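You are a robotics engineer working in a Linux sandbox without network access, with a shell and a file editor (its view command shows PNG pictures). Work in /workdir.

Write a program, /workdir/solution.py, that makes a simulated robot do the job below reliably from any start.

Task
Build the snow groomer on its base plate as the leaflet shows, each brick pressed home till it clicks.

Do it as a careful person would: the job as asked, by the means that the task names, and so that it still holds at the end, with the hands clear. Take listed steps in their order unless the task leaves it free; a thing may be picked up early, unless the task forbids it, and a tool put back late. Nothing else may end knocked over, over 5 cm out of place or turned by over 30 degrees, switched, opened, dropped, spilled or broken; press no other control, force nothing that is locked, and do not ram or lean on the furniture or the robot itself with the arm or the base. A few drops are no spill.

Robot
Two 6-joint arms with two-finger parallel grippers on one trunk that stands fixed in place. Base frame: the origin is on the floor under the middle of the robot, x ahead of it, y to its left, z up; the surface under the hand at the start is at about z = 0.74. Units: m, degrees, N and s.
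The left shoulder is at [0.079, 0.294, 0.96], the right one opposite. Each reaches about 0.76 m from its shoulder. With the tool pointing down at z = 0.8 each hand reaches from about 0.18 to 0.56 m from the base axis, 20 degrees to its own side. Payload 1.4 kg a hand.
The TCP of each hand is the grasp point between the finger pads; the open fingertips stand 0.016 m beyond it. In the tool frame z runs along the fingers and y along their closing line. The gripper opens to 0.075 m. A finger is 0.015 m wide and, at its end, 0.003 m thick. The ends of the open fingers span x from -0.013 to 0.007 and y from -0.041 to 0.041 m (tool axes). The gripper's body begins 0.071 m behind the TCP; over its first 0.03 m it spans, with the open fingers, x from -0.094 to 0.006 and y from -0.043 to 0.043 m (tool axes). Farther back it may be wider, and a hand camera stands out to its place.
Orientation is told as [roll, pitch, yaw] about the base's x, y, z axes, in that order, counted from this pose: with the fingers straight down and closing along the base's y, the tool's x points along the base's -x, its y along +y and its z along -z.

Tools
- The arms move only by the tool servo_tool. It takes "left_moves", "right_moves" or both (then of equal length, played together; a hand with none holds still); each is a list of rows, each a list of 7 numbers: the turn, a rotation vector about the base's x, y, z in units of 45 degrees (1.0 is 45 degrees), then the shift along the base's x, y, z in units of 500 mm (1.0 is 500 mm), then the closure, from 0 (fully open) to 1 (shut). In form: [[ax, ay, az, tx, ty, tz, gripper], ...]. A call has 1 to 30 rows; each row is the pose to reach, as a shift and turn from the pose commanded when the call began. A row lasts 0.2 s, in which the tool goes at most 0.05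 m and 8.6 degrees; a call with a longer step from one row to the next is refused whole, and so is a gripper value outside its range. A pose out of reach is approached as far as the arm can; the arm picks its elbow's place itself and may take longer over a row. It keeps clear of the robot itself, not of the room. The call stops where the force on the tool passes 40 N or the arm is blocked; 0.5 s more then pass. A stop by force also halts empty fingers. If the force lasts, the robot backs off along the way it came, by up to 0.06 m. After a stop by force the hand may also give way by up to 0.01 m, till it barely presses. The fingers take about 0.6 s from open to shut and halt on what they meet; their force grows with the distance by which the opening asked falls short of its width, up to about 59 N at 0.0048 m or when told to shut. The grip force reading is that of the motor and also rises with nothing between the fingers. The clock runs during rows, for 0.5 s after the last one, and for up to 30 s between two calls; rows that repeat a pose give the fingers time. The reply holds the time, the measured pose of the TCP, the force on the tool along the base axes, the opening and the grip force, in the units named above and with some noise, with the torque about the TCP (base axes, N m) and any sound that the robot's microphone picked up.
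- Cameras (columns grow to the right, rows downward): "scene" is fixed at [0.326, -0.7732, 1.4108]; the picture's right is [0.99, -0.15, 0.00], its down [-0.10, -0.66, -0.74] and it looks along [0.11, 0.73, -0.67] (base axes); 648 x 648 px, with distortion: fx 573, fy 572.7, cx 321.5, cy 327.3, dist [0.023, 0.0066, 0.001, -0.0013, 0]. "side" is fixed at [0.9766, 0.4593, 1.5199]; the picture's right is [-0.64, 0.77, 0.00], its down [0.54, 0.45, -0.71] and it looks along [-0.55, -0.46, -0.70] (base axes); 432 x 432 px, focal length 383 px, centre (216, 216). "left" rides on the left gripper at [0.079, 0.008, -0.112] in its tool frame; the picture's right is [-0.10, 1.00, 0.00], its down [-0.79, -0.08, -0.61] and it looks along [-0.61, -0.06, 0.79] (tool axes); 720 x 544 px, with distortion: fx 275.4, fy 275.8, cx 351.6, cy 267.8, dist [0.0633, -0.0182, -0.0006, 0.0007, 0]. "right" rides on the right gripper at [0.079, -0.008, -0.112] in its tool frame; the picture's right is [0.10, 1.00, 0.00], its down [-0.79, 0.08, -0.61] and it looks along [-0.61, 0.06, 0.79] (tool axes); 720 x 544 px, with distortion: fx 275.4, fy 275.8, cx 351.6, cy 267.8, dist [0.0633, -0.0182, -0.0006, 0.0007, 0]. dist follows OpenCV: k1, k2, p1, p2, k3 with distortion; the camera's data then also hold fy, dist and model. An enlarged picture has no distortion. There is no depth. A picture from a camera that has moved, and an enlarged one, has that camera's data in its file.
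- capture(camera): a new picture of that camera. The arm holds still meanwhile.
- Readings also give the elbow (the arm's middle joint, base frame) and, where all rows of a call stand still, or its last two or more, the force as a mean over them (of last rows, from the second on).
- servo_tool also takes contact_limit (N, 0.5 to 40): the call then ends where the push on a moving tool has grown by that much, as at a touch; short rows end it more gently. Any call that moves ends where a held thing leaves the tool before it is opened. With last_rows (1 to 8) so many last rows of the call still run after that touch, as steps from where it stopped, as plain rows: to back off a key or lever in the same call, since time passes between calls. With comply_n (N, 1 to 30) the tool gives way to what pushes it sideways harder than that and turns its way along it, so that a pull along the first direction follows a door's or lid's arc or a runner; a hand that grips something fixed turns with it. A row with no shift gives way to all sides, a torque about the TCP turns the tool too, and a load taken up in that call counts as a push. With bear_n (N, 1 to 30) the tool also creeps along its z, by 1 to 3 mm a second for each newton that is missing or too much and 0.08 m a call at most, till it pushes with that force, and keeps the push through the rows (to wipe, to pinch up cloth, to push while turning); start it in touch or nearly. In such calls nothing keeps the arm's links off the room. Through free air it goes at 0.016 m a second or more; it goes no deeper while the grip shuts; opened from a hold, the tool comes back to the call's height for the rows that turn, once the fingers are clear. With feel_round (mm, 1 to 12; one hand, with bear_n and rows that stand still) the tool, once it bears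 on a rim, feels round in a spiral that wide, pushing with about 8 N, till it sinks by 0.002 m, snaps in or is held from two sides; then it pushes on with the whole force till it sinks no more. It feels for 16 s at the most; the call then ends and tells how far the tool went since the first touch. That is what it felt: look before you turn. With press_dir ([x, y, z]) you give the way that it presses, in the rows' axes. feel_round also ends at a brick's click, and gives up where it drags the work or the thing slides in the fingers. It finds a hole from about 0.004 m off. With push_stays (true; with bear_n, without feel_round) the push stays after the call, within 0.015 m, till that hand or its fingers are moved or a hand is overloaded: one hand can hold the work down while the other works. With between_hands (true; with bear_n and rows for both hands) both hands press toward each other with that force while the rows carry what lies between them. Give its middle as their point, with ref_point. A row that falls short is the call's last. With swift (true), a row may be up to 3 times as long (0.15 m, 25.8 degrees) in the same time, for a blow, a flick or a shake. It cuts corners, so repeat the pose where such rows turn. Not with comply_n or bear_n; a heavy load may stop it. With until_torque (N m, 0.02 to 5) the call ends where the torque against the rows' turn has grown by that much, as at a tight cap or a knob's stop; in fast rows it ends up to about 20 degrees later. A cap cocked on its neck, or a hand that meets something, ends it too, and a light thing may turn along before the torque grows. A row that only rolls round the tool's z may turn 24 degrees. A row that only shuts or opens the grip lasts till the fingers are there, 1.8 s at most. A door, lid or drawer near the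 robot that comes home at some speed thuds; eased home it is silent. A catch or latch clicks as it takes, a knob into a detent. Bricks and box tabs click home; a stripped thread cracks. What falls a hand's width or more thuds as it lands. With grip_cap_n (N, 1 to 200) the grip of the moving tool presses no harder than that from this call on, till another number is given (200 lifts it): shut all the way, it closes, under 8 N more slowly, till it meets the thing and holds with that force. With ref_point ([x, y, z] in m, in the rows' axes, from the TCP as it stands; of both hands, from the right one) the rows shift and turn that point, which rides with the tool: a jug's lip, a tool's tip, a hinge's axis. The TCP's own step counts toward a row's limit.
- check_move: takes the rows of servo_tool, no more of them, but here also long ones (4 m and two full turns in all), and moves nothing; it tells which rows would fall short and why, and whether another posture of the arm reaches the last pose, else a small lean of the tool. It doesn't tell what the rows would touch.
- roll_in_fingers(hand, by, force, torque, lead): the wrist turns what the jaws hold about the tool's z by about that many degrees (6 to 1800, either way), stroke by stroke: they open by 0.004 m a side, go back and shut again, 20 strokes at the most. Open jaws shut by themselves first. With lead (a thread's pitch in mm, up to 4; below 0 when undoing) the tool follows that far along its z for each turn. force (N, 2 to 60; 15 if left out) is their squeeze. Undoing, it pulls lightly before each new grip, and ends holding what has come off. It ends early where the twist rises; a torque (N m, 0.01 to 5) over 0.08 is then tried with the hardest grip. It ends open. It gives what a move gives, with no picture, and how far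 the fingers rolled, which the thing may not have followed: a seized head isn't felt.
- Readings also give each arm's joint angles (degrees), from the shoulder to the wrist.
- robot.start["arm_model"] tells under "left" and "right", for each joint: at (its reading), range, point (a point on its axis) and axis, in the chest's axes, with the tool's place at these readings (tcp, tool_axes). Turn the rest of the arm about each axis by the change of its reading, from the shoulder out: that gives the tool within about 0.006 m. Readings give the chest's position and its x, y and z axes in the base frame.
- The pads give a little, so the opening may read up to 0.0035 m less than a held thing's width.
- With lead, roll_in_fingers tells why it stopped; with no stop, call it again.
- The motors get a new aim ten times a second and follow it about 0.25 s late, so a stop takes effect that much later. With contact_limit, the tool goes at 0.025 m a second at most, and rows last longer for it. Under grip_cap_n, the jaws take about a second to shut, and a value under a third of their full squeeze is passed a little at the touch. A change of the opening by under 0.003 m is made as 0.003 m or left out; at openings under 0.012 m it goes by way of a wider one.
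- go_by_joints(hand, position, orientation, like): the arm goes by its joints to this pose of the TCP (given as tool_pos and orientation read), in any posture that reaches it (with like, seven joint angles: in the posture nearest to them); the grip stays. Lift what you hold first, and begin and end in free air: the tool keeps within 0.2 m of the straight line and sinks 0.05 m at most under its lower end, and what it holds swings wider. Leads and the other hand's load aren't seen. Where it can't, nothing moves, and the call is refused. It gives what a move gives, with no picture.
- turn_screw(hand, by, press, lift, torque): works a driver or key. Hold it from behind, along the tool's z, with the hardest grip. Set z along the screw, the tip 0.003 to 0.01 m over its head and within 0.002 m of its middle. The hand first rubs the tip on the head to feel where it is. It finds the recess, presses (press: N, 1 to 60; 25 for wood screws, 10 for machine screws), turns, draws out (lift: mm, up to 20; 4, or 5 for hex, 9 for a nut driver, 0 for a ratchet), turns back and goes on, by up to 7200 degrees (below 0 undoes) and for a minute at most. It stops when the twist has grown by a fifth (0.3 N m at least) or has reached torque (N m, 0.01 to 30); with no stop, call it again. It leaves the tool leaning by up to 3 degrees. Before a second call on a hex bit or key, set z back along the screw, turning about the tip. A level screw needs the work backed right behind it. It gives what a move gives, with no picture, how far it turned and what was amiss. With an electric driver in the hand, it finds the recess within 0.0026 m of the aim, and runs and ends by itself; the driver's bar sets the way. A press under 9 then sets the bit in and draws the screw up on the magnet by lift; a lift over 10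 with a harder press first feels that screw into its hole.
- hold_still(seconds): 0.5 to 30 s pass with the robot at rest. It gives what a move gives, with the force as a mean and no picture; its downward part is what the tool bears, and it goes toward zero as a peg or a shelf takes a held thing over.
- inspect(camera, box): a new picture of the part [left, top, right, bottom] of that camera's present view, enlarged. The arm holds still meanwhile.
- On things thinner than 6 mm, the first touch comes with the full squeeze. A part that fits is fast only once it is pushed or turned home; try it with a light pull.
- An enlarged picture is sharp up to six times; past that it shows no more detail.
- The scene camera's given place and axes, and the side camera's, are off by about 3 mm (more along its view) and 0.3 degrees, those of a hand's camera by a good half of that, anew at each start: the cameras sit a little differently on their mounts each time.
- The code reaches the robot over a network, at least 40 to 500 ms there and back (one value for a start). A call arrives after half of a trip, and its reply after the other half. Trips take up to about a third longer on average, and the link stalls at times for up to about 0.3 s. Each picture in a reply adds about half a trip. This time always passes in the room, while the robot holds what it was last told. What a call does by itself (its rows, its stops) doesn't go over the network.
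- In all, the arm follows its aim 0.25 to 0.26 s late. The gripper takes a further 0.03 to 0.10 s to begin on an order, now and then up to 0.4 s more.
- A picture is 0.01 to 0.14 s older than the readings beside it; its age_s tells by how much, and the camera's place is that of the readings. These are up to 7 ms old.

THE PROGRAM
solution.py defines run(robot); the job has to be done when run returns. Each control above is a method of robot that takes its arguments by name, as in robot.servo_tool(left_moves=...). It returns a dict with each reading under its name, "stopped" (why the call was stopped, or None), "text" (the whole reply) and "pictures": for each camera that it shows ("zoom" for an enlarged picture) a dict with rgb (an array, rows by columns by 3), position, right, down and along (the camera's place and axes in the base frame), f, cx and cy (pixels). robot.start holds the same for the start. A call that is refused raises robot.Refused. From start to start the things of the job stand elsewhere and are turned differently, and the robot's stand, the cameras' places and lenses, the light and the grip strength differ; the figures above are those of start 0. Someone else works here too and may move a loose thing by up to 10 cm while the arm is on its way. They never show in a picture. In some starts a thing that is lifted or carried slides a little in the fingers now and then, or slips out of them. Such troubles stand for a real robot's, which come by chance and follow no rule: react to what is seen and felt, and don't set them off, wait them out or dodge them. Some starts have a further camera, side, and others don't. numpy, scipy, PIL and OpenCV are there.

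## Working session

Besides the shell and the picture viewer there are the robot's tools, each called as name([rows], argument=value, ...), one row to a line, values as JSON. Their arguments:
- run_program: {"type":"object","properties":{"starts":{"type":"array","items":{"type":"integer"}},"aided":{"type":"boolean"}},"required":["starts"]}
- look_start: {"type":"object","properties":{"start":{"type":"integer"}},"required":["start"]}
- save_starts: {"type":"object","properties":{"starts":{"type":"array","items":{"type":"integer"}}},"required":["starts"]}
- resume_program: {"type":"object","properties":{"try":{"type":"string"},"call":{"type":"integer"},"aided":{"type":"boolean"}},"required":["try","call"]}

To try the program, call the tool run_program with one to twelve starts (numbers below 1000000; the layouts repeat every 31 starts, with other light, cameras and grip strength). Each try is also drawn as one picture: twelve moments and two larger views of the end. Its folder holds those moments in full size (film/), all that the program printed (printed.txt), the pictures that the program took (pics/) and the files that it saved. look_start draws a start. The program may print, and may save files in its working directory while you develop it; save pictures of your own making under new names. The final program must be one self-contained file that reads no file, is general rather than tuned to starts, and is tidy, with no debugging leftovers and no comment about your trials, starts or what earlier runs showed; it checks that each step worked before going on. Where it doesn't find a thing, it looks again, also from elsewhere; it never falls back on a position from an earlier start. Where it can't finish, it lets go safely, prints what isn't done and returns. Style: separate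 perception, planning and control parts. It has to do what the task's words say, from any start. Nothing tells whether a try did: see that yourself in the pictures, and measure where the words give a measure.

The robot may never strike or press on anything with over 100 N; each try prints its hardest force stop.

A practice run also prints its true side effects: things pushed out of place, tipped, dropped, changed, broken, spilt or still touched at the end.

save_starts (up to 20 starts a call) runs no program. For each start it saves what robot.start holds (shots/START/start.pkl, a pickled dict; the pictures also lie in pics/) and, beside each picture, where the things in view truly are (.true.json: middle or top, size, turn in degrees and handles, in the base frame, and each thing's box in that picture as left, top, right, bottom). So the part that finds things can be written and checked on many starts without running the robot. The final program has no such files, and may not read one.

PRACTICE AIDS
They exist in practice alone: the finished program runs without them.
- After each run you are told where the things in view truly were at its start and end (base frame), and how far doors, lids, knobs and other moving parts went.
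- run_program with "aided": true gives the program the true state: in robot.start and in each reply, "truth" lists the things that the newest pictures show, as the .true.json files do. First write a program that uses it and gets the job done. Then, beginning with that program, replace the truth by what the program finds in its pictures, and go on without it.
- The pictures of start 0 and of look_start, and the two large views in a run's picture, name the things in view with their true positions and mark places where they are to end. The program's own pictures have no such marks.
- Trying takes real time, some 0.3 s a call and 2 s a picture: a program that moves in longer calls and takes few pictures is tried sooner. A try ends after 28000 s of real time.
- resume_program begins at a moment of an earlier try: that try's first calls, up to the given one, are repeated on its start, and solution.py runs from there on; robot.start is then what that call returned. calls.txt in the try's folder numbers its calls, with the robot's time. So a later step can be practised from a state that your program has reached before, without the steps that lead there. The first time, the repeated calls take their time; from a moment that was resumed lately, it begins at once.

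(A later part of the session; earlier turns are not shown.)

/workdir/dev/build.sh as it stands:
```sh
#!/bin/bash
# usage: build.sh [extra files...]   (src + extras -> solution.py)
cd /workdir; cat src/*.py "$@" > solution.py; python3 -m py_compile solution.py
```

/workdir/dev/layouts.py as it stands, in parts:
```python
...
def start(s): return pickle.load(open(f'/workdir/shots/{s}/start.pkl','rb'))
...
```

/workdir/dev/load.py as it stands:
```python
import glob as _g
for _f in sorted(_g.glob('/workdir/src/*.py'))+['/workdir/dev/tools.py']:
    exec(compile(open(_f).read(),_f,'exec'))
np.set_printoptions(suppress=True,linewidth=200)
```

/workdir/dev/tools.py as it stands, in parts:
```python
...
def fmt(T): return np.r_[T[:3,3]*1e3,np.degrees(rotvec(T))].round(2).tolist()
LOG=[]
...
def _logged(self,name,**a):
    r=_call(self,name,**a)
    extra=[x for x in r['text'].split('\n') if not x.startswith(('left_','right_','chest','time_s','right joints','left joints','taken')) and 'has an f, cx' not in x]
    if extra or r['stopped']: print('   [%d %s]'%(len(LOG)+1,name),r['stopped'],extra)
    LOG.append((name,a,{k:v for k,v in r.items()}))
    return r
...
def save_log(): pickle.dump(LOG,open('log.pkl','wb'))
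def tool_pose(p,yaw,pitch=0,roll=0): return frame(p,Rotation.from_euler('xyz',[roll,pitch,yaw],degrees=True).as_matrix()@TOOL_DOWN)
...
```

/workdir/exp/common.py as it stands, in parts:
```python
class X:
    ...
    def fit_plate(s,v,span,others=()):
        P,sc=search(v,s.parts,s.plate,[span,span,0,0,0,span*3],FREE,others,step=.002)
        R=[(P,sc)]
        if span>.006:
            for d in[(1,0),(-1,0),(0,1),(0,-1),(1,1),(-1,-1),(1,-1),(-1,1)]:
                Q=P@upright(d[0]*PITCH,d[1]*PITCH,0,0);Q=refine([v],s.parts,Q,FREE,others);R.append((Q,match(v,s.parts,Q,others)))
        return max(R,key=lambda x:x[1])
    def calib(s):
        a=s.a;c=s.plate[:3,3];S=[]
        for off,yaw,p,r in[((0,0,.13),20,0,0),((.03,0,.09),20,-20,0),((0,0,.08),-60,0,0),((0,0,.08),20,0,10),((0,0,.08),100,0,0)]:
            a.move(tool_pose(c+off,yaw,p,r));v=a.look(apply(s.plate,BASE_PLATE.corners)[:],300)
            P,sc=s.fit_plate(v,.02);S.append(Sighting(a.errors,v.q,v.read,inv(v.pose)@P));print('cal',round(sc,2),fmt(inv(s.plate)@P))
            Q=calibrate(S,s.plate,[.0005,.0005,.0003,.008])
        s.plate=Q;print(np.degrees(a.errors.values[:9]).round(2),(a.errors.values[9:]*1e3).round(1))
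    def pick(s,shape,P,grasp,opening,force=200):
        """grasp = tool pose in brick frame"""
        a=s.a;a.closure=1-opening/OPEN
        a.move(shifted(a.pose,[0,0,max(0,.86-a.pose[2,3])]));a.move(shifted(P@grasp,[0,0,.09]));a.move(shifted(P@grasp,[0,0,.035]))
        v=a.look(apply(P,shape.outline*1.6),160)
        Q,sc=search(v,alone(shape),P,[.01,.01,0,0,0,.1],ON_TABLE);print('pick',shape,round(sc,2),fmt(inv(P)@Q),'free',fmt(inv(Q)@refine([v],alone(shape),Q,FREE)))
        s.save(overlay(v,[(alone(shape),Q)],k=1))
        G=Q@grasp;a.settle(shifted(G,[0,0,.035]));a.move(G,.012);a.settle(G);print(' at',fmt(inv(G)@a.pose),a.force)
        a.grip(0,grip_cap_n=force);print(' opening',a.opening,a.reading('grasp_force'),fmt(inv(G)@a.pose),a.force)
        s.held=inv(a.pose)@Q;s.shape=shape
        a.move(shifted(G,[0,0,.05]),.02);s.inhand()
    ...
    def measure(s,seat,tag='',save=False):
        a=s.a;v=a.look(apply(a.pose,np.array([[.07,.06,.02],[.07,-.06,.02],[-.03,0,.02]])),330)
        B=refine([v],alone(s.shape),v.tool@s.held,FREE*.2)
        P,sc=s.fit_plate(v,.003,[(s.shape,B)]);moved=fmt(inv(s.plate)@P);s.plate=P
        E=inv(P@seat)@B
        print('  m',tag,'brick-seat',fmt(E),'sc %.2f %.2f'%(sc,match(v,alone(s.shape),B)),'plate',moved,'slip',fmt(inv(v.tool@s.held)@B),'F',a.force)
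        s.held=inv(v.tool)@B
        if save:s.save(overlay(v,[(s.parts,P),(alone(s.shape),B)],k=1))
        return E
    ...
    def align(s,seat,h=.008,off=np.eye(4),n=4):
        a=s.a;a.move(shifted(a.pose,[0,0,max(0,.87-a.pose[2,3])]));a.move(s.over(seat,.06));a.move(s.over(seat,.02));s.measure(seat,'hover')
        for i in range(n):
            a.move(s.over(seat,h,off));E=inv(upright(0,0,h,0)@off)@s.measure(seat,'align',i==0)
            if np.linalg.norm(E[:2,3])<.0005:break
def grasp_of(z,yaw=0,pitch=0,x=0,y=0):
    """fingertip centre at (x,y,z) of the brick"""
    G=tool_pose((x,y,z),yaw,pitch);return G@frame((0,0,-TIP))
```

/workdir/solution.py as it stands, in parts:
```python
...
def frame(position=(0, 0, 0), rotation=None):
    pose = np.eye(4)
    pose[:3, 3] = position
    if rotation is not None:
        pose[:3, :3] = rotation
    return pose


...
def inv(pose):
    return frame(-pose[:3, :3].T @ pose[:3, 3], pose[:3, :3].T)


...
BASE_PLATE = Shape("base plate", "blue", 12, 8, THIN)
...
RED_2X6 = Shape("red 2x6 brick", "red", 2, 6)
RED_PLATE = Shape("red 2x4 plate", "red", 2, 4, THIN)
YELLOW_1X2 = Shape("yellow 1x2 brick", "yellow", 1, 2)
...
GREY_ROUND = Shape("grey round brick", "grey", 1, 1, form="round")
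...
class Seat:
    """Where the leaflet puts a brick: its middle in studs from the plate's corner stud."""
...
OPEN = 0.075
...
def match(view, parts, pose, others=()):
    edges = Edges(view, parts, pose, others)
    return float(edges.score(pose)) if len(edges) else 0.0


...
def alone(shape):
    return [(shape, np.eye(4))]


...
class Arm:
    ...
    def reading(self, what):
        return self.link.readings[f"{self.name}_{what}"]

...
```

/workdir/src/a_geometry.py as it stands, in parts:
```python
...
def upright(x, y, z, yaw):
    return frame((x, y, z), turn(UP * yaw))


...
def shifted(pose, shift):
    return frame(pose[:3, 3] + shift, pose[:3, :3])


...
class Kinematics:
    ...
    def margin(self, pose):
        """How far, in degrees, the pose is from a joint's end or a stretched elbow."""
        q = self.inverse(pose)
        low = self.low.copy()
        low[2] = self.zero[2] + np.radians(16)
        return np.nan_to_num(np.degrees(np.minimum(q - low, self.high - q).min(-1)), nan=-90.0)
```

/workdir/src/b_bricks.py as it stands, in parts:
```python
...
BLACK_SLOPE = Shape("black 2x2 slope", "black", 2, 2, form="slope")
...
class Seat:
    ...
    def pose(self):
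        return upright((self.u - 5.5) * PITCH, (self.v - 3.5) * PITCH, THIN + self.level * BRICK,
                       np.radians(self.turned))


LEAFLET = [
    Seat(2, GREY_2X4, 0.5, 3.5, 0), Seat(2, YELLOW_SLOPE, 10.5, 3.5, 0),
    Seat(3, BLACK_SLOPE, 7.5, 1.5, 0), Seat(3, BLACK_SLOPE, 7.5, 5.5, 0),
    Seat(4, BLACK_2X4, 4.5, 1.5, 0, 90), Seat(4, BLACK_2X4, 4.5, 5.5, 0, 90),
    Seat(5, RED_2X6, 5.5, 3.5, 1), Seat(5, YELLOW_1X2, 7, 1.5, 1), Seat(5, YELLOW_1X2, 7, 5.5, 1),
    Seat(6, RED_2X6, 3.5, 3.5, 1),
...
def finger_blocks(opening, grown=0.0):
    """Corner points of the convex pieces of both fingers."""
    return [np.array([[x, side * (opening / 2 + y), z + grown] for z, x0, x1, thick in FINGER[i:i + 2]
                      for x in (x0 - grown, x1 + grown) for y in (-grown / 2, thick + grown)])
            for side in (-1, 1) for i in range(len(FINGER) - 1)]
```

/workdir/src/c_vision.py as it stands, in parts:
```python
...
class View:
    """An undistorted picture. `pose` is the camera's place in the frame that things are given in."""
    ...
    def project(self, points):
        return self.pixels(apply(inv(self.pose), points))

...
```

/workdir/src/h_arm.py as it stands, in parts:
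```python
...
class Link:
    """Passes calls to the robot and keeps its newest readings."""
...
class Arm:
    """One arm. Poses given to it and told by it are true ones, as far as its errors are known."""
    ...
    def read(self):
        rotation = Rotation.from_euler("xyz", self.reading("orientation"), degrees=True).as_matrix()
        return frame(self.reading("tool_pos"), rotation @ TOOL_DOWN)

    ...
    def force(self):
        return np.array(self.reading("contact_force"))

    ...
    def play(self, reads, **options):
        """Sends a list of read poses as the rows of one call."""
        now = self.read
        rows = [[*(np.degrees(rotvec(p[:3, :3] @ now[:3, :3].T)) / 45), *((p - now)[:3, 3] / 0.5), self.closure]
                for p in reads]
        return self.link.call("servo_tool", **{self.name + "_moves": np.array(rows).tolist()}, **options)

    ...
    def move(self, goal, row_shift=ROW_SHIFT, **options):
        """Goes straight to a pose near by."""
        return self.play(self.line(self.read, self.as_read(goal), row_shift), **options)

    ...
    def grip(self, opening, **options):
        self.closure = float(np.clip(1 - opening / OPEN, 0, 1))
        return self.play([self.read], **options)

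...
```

```bash
cd /workdir; grep -v "stops so far: . , the" runs/009_start3/printed.txt | head -24 | cut -c1-300; python3 -c "
import cv2,numpy as np
cv2.imwrite('view/a.png',np.hstack([cv2.imread('runs/009_start3/dbg%02d.png'%i)[:540] for i in (0,1)]))"
```

```text
cal 0.84 [-2.98, 7.34, -0.0, 2.96, -0.07, -1.79]
cal 0.83 [-1.01, 0.04, -0.0, -0.21, -0.32, -0.44]
cal 0.85 [0.81, -0.62, 0.2, 0.09, 0.09, -0.01]
cal 0.84 [2.46, -0.99, 1.4, 0.17, -0.13, 0.37]
cal 0.85 [-1.31, -1.44, 1.1, -0.17, 0.12, 0.28]
[ 0.66 -2.32  3.59 -4.07  0.31 -1.43  0.08  0.19  0.43] [ 0.6 -1.1 -0.4 -1.3 -0.1 -0.4]
pick black 2x4 brick 0.84 [7.19, -1.59, 1.17, 0.25, -0.28, 0.42] free [0.15, 0.02, 0.01, 0.08, -0.3, 0.04]
   [20 servo_tool] stopped in row 1 (right hand): the force on the tool passed its limit at 45 N (the readings are from after the stop); the commanded pose is now the measured one ['stops so far: 1, the hardest at 45 N', 'stopped in row 1 (right hand): the force on the tool passed its limit at 45 N 
   [21 servo_tool] None ['stops so far: 1, the hardest at 45 N']
 at [-3.98, 4.4, -10.73, -1.52, -0.27, 0.98] [-2.9 -6.1 29.9]
   [22 servo_tool] stopped in row 1 (right hand): the force on the tool passed its limit at 40 N (the readings are from after the stop); the commanded pose is now the measured one ['stops so far: 2, the hardest at 45 N', 'stopped in row 1 (right hand): the force on the tool passed its limit at 40 N 
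 opening 0.0055 6.3 [-13.06, 1.61, -12.12, -0.9, -2.13, 0.77] [2.8 2.  0.9]
   [23 servo_tool] None ['stops so far: 2, the hardest at 45 N']
 inhand 0.08 [-2.51, 2.55, -3.42, 2.73, 5.47, -1.15]
69.90604942205408
   [25 servo_tool] None ["right hand out of reach, approached as far as the arm can: row 2 (row 2: the arm can't take that pose from this posture; short by 0.012 m and 0.0 degrees)", 'stops so far: 2, the hardest at 45 N']
   [26 servo_tool] None ['stops so far: 2, the hardest at 45 N']
   [27 servo_tool] None ['stops so far: 2, the hardest at 45 N']
  m hover brick-seat [-7.86, -1.37, 15.61, -1.04, 2.25, -0.37] sc 0.83 0.06 plate [-0.1, -0.18, 0.3, -0.36, -0.47, -0.29] slip [-1.03, -0.0, 0.26, 0.12, 0.38, -0.51] F [-2.8 -0.9  0.7]
   [29 servo_tool] None ['stops so far: 2, the hardest at 45 N']
  m align brick-seat [7.4, 0.15, 11.67, 0.46, -0.42, -0.03] sc 0.82 -0.01 plate [0.33, 2.62, -1.38, 0.33, -0.02, 0.01] slip [0.31, -0.16, -0.21, 0.43, 0.38, 0.18] F [-0.6  0.3  1.5]
   [31 servo_tool] None ['stops so far: 2, the hardest at 45 N']
  m align brick-seat [-2.03, -0.38, 4.42, 0.39, -0.29, 0.25] sc 0.82 0.05 plate [0.24, -0.14, 0.68, -0.08, 0.01, 0.07] slip [0.12, 0.07, -0.17, -0.09, -0.35, 0.37] F [ 2.5  1.5 -1.9]
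   [33 servo_tool] None ['stops so far: 2, the hardest at 45 N']
```

View /workdir/view/a.png

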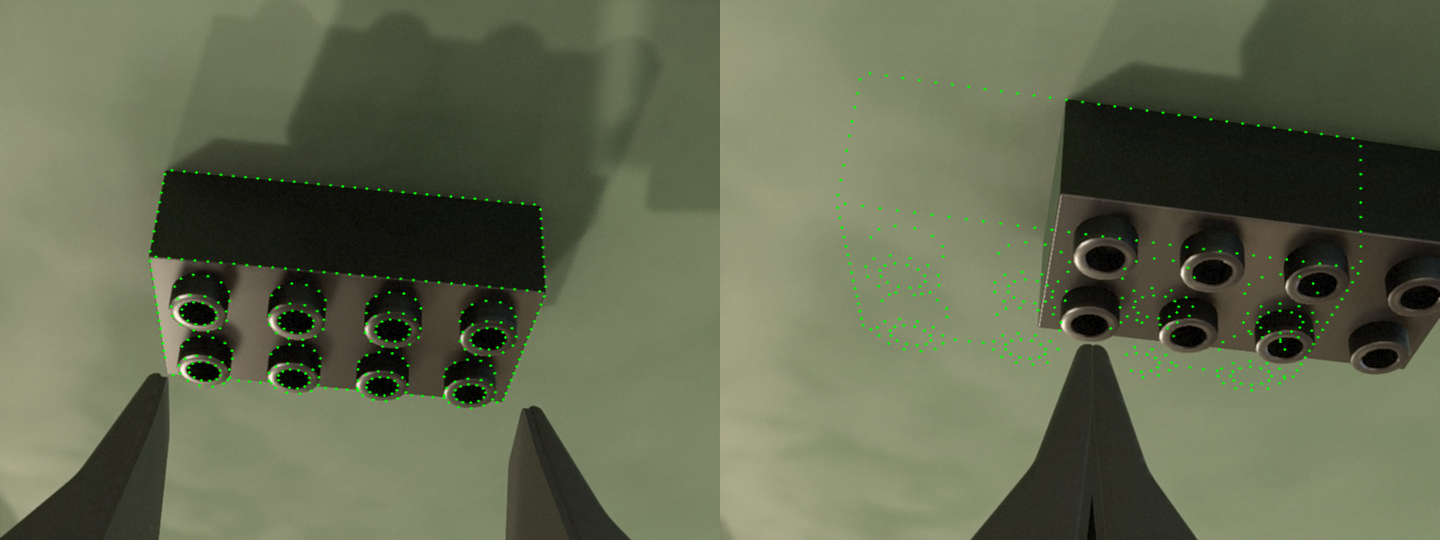

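```bash
cd /workdir; sed -i "s/'left joints','taken'/'left joints','taken','stops so far','stopped in'/" dev/tools.py
cat > exp/e1.py <<'E'
def run(robot):
    x=X(robot);a=x.a
    x.arms['left'].move(tool_pose([.25,.45,.98],0))
    x.calib()
    for n,P in enumerate([p for k,p in x.T if k is BLACK_SLOPE]):
        g=min([grasp_of(.007,y,0,x=-.005) for y in(0,180)],key=lambda g:-a.kinematics.margin(P@g))
        x.pick(BLACK_SLOPE,P,g,.055)
        seat=max([LEAFLET[2+n].pose@upright(0,0,0,t) for t in(0,np.pi)],key=lambda s:a.kinematics.margin(x.plate@s@g))
        x.align(seat,off=upright(0.002*n,0,0,0))
        if n==0:
            for i in range(9):
                r=a.play([shifted(a.read,[0,0,-.002])]*2);x.measure(seat,'down%d'%i)
                if abs(a.force[2])>30:break
        else:
            r=a.play([shifted(a.read,[0,0,-.008])],contact_limit=4);x.measure(seat,'touch')
            r=a.play([a.read]*5,bear_n=10);x.measure(seat,'bear')
            r=a.play([a.read]*5,bear_n=25,feel_round=4);x.measure(seat,'feel',True)
        a.grip(.045);x.measure(seat,'open');a.move(shifted(a.pose,[0,0,.04]))
    save_log()
E
dev/build.sh dev/tools.py exp/common.py exp/e1.py
```

```text
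(no output)
```

run_program(starts=[3], aided=true)

```text
start 3: the program ran to its end; ended at 108 s after 91 calls; force stops 0; side effects: none; picture: runs/010_start3/film.png
truly, at the start (base frame, m): light blue base plate middle [0.432, -0.115, 0.745], turned 111.0 degrees; yellow two-by-four sloped brick middle [0.612, -0.445, 0.752], turned -164.0 degrees; grey two-by-four brick middle [0.34, 0.2, 0.752], turned -97.0 degrees; black two-by-two sloped brick middle [0.42, -0.413, 0.752], turned 24.0 degrees; black two-by-two sloped brick middle [0.378, -0.336, 0.752], turned 153.0 degrees; black two-by-four brick middle [0.581, -0.1, 0.752], turned -30.0 degrees; black two-by-four brick middle [0.57, 0.118, 0.752], turned 30.0 degrees; red two-by-six brick middle [0.623, 0.234, 0.752], turned -84.0 degrees; yellow one-by-two brick middle [0.39, 0.063, 0.752], turned -9.0 degrees; yellow one-by-two brick middle [0.353, 0.129, 0.752], turned 162.0 degrees; red two-by-six brick middle [0.63, -0.328, 0.752], turned -32.0 degrees; white two-by-four brick middle [0.328, 0.306, 0.752], turned -121.0 degrees; red two-by-four sloped brick middle [0.385, -0.495, 0.752], turned 133.0 degrees; red two-by-four building plate middle [0.497, -0.573, 0.745], turned -70.0 degrees; orange round brick middle [0.397, 0.265, 0.752], turned 77.0 degrees; grey round brick middle [0.292, -0.086, 0.752], turned 132.0 degrees
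truly, at the end (base frame, m): light blue base plate middle [0.44, -0.117, 0.745], turned 110.0 degrees; yellow two-by-four sloped brick middle [0.612, -0.445, 0.752], turned -164.0 degrees; grey two-by-four brick middle [0.34, 0.2, 0.752], turned -97.0 degrees; black two-by-two sloped brick middle [0.459, -0.076, 0.762], turned 110.0 degrees; black two-by-two sloped brick middle [0.398, -0.098, 0.758], turned -69.0 degrees; black two-by-four brick middle [0.581, -0.1, 0.752], turned -30.0 degrees; black two-by-four brick middle [0.57, 0.118, 0.752], turned 30.0 degrees; red two-by-six brick middle [0.623, 0.234, 0.752], turned -84.0 degrees; yellow one-by-two brick middle [0.39, 0.063, 0.752], turned -9.0 degrees; yellow one-by-two brick middle [0.353, 0.129, 0.752], turned 162.0 degrees; red two-by-six brick middle [0.63, -0.328, 0.752], turned -32.0 degrees; white two-by-four brick middle [0.328, 0.306, 0.752], turned -121.0 degrees; red two-by-four sloped brick middle [0.385, -0.495, 0.752], turned 133.0 degrees; red two-by-four building plate middle [0.497, -0.573, 0.745], turned -70.0 degrees; orange round brick middle [0.397, 0.265, 0.752], turned 77.0 degrees; grey round brick middle [0.292, -0.086, 0.752], turned 132.0 degrees
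6, -0.63, 0.21, -0.08] sc 0.87 0.28 plate [-1.21, -3.42, 0.29, -0.02, -0.11, 0.08] slip [0.04, -0.13, 0.51, -0.78, -0.65, 0.11] F [-4.5  0.3 15.5]
pick black 2x2 slope 0.75 [1.09, -2.32, -3.6, 0.03, 0.05, 0.17] free [-0.2, 0.17, -1.06, 0.76, -1.91, -0.52]
 at [-0.73, 0.14, -0.16, 0.01, -0.02, 0.17] [-0.1  0.   0.8]
 opening 0.0308 57.5 [-0.56, 0.49, -0.16, 0.01, -0.02, 0.07] [-0.4  0.4  2.7]
 inhand 0.66 [-0.07, -0.55, 1.34, 1.38, -1.25, -0.71]
  m hover brick-seat [-0.5, 2.47, 19.82, -0.66, 0.28, -0.18] sc 0.81 0.59 plate [0.53, 2.11, 0.13, -0.22, 0.05, 0.31] slip [-0.09, -0.01, -0.7, -0.29, 0.12, 0.03] F [-1.  -1.3  1.3]
  m align brick-seat [0.34, 0.45, 7.64, -0.52, 0.79, 0.09] sc 0.81 0.60 plate [-0.2, 0.28, 0.4, -0.04, 0.02, 0.01] slip [-0.05, -0.07, 0.06, -0.23, 0.51, 0.13] F [-1.  -0.7  0.5]
  m align brick-seat [1.65, 0.95, 7.87, -0.44, 0.37, 0.28] sc 0.82 0.63 plate [0.15, 0.12, 0.07, 0.0, 0.03, -0.01] slip [-0.03, -0.03, -0.03, -0.11, 0.13, 0.09] F [-0.9 -1.1  1.6]
  m align brick-seat [1.2, 0.49, 7.91, -0.53, -0.26, 0.56] sc 0.82 0.63 plate [-0.15, -0.54, 0.02, -0.03, -0.03, -0.04] slip [0.12, -0.04, 0.14, -0.16, -0.26, 0.11] F [0.7 0.6 0.7]
  m align brick-seat [1.66, -1.38, 5.41, -0.39, -0.15, 0.36] sc 0.82 0.63 plate [-1.09, 0.03, 0.61, -0.07, -0.07, -0.23] slip [-0.02, -0.0, -0.04, -0.06, 0.06, 0.06] F [ 1.9  2.2 -1.3]
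   [83 servo_tool] stopped in row 1 (right hand): the force on the tool changed by as much as was asked; the commanded pose now lies on the row's line, as far along as the tool got []
  m touch brick-seat [1.08, 0.38, 2.35, 0.28, -0.03, 0.19] sc 0.82 0.61 plate [-0.14, 0.22, -0.43, 0.1, 0.0, 0.02] slip [-0.06, -0.01, -0.14, 0.12, 0.01, -0.01] F [-0.5  1.4  1.6]
  m bear brick-seat [1.15, 0.44, 2.39, 0.5, -0.51, -0.13] sc 0.82 0.62 plate [-0.96, 0.46, -1.19, 0.16, -0.06, -0.12] slip [0.05, 0.03, 0.04, -0.0, -0.13, -0.06] F [-1.   0.5 11. ]
   [87 servo_tool] stopped in row 5 (right hand): it sank and bears again, or is held from two sides; the commanded pose is now the measured one ['the right tool went since the first touch: [0.0023, 0.0012, -0.0041]', 'heard: click']
  m feel brick-seat [-0.37, 0.44, -0.25, 1.3, -2.15, -0.26] sc 0.68 0.66 plate [-1.06, -2.83, -1.66, 0.93, -1.11, -0.16] slip [-0.07, -0.02, -0.0, -0.18, 0.19, 0.1] F [1.8 2.1 3.5]
  m open brick-seat [-0.25, 0.8, 0.03, 0.94, -2.48, -0.4] sc 0.64 0.70 plate [0.47, -0.84, -0.45, -0.42, -0.37, -0.16] slip [0.11, 0.28, -0.53, -0.33, -0.07, -0.29] F [-0.2  0.6  3.1]
```

```bash
cd /workdir; tail -n +7 runs/010_start3/printed.txt | cut -c1-330
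```

```text
pick black 2x2 slope 0.82 [4.12, 2.39, -2.32, -0.2, -0.11, 0.23] free [0.07, -0.03, -0.09, -0.16, -0.06, -0.01]
 at [0.58, 0.41, 1.37, 0.11, 0.04, -0.13] [ 0.4 -0.6 -0.7]
 opening 0.0308 58.1 [-0.18, 0.06, 0.38, 0.21, -0.06, -0.13] [-0.4 -0.9 -0.5]
 inhand 0.68 [1.44, 0.16, 3.3, -0.38, -0.14, 0.19]
  m hover brick-seat [2.36, 1.18, 18.4, 0.44, -0.45, 0.04] sc 0.87 0.71 plate [-1.69, -1.54, 1.5, 0.03, 0.05, -0.08] slip [0.18, 0.02, -0.45, 0.04, -0.12, -0.03] F [-0.5  0.1  1.2]
  m align brick-seat [0.97, -0.59, 7.41, 0.12, -0.12, 0.01] sc 0.87 0.68 plate [-0.2, -0.1, 0.54, -0.0, 0.01, -0.08] slip [-0.07, -0.16, 0.13, -0.28, -0.05, -0.08] F [-1.5 -1.   1. ]
  m align brick-seat [0.12, -0.88, 6.93, 0.08, -0.11, -0.16] sc 0.87 0.67 plate [-0.03, -0.02, 0.14, -0.02, 0.0, 0.01] slip [0.01, -0.02, -0.02, -0.07, 0.01, -0.05] F [-2.3 -1.   0.8]
  m align brick-seat [0.06, -0.84, 6.92, 0.12, -0.1, -0.15] sc 0.87 0.67 plate [0.09, 0.08, 0.3, -0.01, -0.01, 0.01] slip [-0.0, 0.02, 0.0, 0.03, 0.0, 0.01] F [-0.2 -1.  -0.2]
  m align brick-seat [-0.01, -0.88, 6.97, 0.1, -0.07, -0.15] sc 0.87 0.67 plate [0.05, 0.02, -0.04, -0.0, -0.01, 0.0] slip [-0.02, -0.0, 0.02, -0.01, 0.01, -0.0] F [ 1.3  0.6 -0.3]
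  m down0 brick-seat [-0.04, -0.87, 6.94, 0.14, -0.1, -0.14] sc 0.87 0.67 plate [0.05, 0.01, -0.09, 0.0, 0.01, 0.01] slip [0.02, 0.0, -0.03, 0.04, -0.02, 0.02] F [1.6 1.3 0.3]
  m down1 brick-seat [-0.13, -0.88, 6.24, 0.05, -0.14, -0.19] sc 0.87 0.69 plate [0.03, -0.26, -0.29, 0.0, -0.01, 0.01] slip [-0.04, -0.01, 0.09, -0.02, -0.05, -0.04] F [0.  0.  0.5]
  m down2 brick-seat [-0.21, -0.82, 4.6, 0.12, -0.2, -0.17] sc 0.87 0.67 plate [0.08, 0.25, 0.01, 0.04, 0.03, 0.01] slip [-0.01, 0.01, 0.04, 0.06, -0.05, 0.03] F [-0.1 -0.6  0.6]
  m down3 brick-seat [-0.21, -0.67, 3.59, 0.17, -0.13, -0.14] sc 0.88 0.68 plate [-0.28, -0.1, -0.5, -0.0, -0.01, 0.0] slip [0.05, 0.04, -0.11, 0.05, 0.05, 0.03] F [-1.7  0.3  3.2]
  m down4 brick-seat [-0.22, -0.65, 3.61, 0.25, -0.11, -0.13] sc 0.88 0.68 plate [0.42, 0.12, -0.4, 0.04, 0.0, 0.05] slip [-0.01, 0.03, 0.01, 0.06, 0.0, 0.01] F [-3.3 -1.3  6.1]
  m down5 brick-seat [-0.29, -0.68, 3.74, 0.19, -0.09, -0.12] sc 0.88 0.66 plate [-0.15, 0.36, -0.25, 0.04, -0.01, -0.07] slip [-0.05, -0.01, 0.12, -0.02, -0.09, -0.03] F [ 1.7  1.9 10.1]
  m down6 brick-seat [-0.24, -0.71, 3.65, 0.09, 0.02, -0.12] sc 0.88 0.67 plate [0.1, 0.01, -0.25, 0.03, -0.01, 0.0] slip [0.06, -0.02, -0.1, -0.08, 0.06, -0.02] F [-3.2 -1.4 10.4]
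  m down7 brick-seat [-0.33, -0.76, 3.77, 0.04, 0.13, -0.12] sc 0.88 0.67 plate [-0.37, 0.17, -0.29, 0.06, -0.02, -0.03] slip [-0.06, -0.03, 0.1, -0.01, -0.04, -0.06] F [-2.2 -0.7 15. ]
  m down8 brick-seat [-0.35, -0.81, 3.77, 0.0, 0.2, -0.11] sc 0.88 0.68 plate [-0.09, 0.2, -0.37, 0.04, -0.01, -0.01] slip [0.0, -0.02, 0.01, -0.02, -0.01, -0.01] F [-2.8 -0.3 16.8]
  m open brick-seat [-0.37, 2.43, 2.36, -0.63, 0.21, -0.08] sc 0.87 0.28 plate [-1.21, -3.42, 0.29, -0.02, -0.11, 0.08] slip [0.04, -0.13, 0.51, -0.78, -0.65, 0.11] F [-4.5  0.3 15.5]
pick black 2x2 slope 0.75 [1.09, -2.32, -3.6, 0.03, 0.05, 0.17] free [-0.2, 0.17, -1.06, 0.76, -1.91, -0.52]
 at [-0.73, 0.14, -0.16, 0.01, -0.02, 0.17] [-0.1  0.   0.8]
 opening 0.0308 57.5 [-0.56, 0.49, -0.16, 0.01, -0.02, 0.07] [-0.4  0.4  2.7]
 inhand 0.66 [-0.07, -0.55, 1.34, 1.38, -1.25, -0.71]
  m hover brick-seat [-0.5, 2.47, 19.82, -0.66, 0.28, -0.18] sc 0.81 0.59 plate [0.53, 2.11, 0.13, -0.22, 0.05, 0.31] slip [-0.09, -0.01, -0.7, -0.29, 0.12, 0.03] F [-1.  -1.3  1.3]
  m align brick-seat [0.34, 0.45, 7.64, -0.52, 0.79, 0.09] sc 0.81 0.60 plate [-0.2, 0.28, 0.4, -0.04, 0.02, 0.01] slip [-0.05, -0.07, 0.06, -0.23, 0.51, 0.13] F [-1.  -0.7  0.5]
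  m align brick-seat [1.65, 0.95, 7.87, -0.44, 0.37, 0.28] sc 0.82 0.63 plate [0.15, 0.12, 0.07, 0.0, 0.03, -0.01] slip [-0.03, -0.03, -0.03, -0.11, 0.13, 0.09] F [-0.9 -1.1  1.6]
  m align brick-seat [1.2, 0.49, 7.91, -0.53, -0.26, 0.56] sc 0.82 0.63 plate [-0.15, -0.54, 0.02, -0.03, -0.03, -0.04] slip [0.12, -0.04, 0.14, -0.16, -0.26, 0.11] F [0.7 0.6 0.7]
  m align brick-seat [1.66, -1.38, 5.41, -0.39, -0.15, 0.36] sc 0.82 0.63 plate [-1.09, 0.03, 0.61, -0.07, -0.07, -0.23] slip [-0.02, -0.0, -0.04, -0.06, 0.06, 0.06] F [ 1.9  2.2 -1.3]
   [83 servo_tool] stopped in row 1 (right hand): the force on the tool changed by as much as was asked; the commanded pose now lies on the row's line, as far along as the tool got []
  m touch brick-seat [1.08, 0.38, 2.35, 0.28, -0.03, 0.19] sc 0.82 0.61 plate [-0.14, 0.22, -0.43, 0.1, 0.0, 0.02] slip [-0.06, -0.01, -0.14, 0.12, 0.01, -0.01] F [-0.5  1.4  1.6]
  m bear brick-seat [1.15, 0.44, 2.39, 0.5, -0.51, -0.13] sc 0.82 0.62 plate [-0.96, 0.46, -1.19, 0.16, -0.06, -0.12] slip [0.05, 0.03, 0.04, -0.0, -0.13, -0.06] F [-1.   0.5 11. ]
   [87 servo_tool] stopped in row 5 (right hand): it sank and bears again, or is held from two sides; the commanded pose is now the measured one ['the right tool went since the first touch: [0.0023, 0.0012, -0.0041]', 'heard: click']
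  m feel brick-seat [-0.37, 0.44, -0.25, 1.3, -2.15, -0.26] sc 0.68 0.66 plate [-1.06, -2.83, -1.66, 0.93, -1.11, -0.16] slip [-0.07, -0.02, -0.0, -0.18, 0.19, 0.1] F [1.8 2.1 3.5]
  m open brick-seat [-0.25, 0.8, 0.03, 0.94, -2.48, -0.4] sc 0.64 0.70 plate [0.47, -0.84, -0.45, -0.42, -0.37, -0.16] slip [0.11, 0.28, -0.53, -0.33, -0.07, -0.29] F [-0.2  0.6  3.1]
```

```bash
cd /workdir; cat > exp/t2.py <<'E'
exec(open('dev/load.py').read())
log=pickle.load(open('runs/010_start3/log.pkl','rb'))
st=pickle.load(open('shots/3/start.pkl','rb'))
class R: start=st
a=Arm(Link(R),'right')
ims=[]
idx=[i for i,l in enumerate(log) if l[0]=='inspect'];print(idx)
for i in (idx[5],idx[6],idx[-11],idx[-1]):
    v=View(log[i][2]['pictures']['zoom']);v.pose=a.errors.mount
    op=[l[2]['right_opening'] for l in log[:i] if 'right_opening' in l[2]][-1]
    im=(255*(v.rgb[:,:,::-1]/255.)**.5).astype(np.uint8)
    for b in finger_blocks(op)[::3]:
        u=v.project(b);h=cv2.convexHull(u.astype('f4'))[:,0]
        cv2.polylines(im,[np.round(h).astype(int)],True,(0,0,255),1)
    ims.append(im[:540])
cv2.imwrite('view/a.png',np.vstack([np.hstack(ims[:2]),np.hstack(ims[2:])]))
E
python3 exp/t2.py
```

```text
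[2, 4, 6, 8, 10, 14, 24, 28, 30, 32, 34, 36, 38, 40, 42, 44, 46, 48, 50, 52, 54, 56, 61, 69, 73, 75, 77, 79, 81, 83, 85, 87, 89]
```

View /workdir/view/a.png

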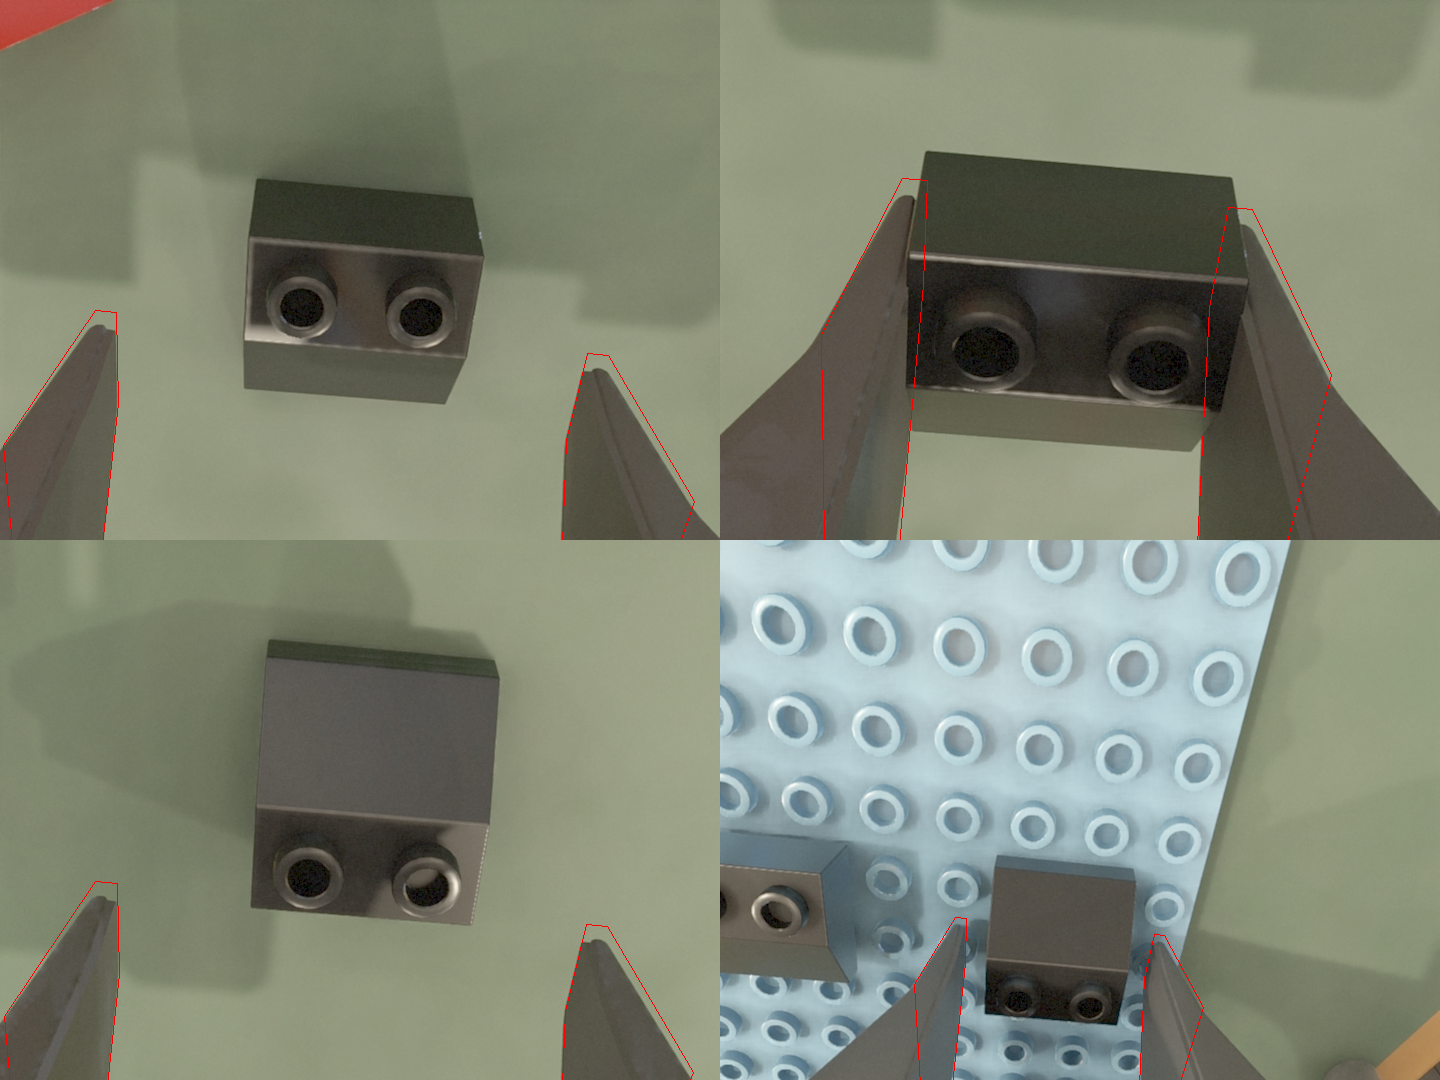

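```bash
cd /workdir
cat > exp/e2.py <<'E'
def run(robot):
    x=X(robot);a=x.a
    x.arms['left'].move(tool_pose([.25,.45,.98],0))
    x.calib()
    spots=[(u,v) for u in(1.5,5.5,9.5) for v in(1.5,5.5)]
    offs=[0,.001,.002,.0005,.0015,0];n=0
    for shape,P in x.T:
        if shape in(BASE_PLATE,RED_2X6,RED_PLATE) or not spots: continue
        opts=[]
        for y in(0,180)+((90,-90) if shape.form=='box' and shape is not YELLOW_1X2 else()):
            for p in(0,-12,-24):
                g=grasp_of(.009,y,p,x=-.005*(shape.form=='slope'))
                for sp in spots:
                    for t in(90,270):
                        odd=.5*(shape in(YELLOW_1X2,GREY_ROUND))
                        S=Seat(0,shape,sp[0]+.5*(shape is GREY_ROUND),sp[1]+odd,0,t).pose
                        m=min(a.kinematics.margin(shifted(T@g,[0,0,z])) for T in(P,x.plate@S) for z in(0,.09))
                        opts.append((min(m,15)+p*.1,g,sp,S,y,p))
        m,g,sp,seat,y,p=max(opts,key=lambda o:o[0])
        if m<5: continue
        spots.remove(sp);print('=====',shape,y,p,'offset',offs[n])
        w=2*shape.half[1 if y%180==0 else 0]
        x.pick(shape,P,g,min(OPEN,w+.02))
        d=g[:3,1]*offs[n];n+=1
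        x.quiet=True;x.align(seat,.009,off=frame(d));x.quiet=False
        r=a.play([shifted(a.read,[0,0,-.009])],contact_limit=3);x.measure(seat,'touch')
        for f in(6,12,18,24,30):
            r=a.play([a.read]*10,bear_n=f);x.measure(seat,'bear%d'%f)
            if 'click' in r['text']:break
        else:
            r=a.play([a.read]*5,bear_n=30,feel_round=3);x.measure(seat,'feel',True)
        a.play([shifted(a.read,[0,0,max(0,a.force[2])/1500])])
        a.grip(min(OPEN,w+.008));a.move(shifted(a.pose,[0,0,.04]));x.parts.append((shape,seat))
    save_log()
E
python3 - <<'E'
import re
s=open('/workdir/exp/common.py').read()
s=s.replace("""        print('  m',tag,'brick-seat',fmt(E),'sc %.2f %.2f'%(sc,match(v,alone(s.shape),B)),'plate',moved,'slip',fmt(inv(v.tool@s.held)@B),'F',a.force)""",
"""        if not getattr(s,'quiet',0): print('  m',tag,np.round(fmt(E),1).tolist(),'sc %.2f %.2f'%(sc,match(v,alone(s.shape),B)),'plate',np.round(moved,1)[[0,1,2,5]].tolist(),'slip',np.round(fmt(inv(v.tool@s.held)@B),1).tolist(),'F',a.force)""")
s=s.replace("print('cal',round(sc,2),fmt(inv(s.plate)@P))","0").replace("print(' at',fmt(inv(G)@a.pose),a.force)","0").replace("print(' opening',a.opening,a.reading('grasp_force'),fmt(inv(G)@a.pose),a.force)","0")
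s=s.replace("P,sc=s.fit_plate(v,.003,","P,sc=s.fit_plate(v,.005,")
open('/workdir/exp/common.py','w').write(s)
s=open('/workdir/dev/tools.py').read()
s=s.replace("print('   [%d %s]'%(len(LOG)+1,name),r['stopped'],extra)","print('   [%d]'%(len(LOG)+1),(r['stopped'] or '').split('hand): ')[-1].split('; the comm')[0],*extra)")
open('/workdir/dev/tools.py','w').write(s)
E
dev/build.sh dev/tools.py exp/common.py exp/e2.py
```

```text
(no output)
```

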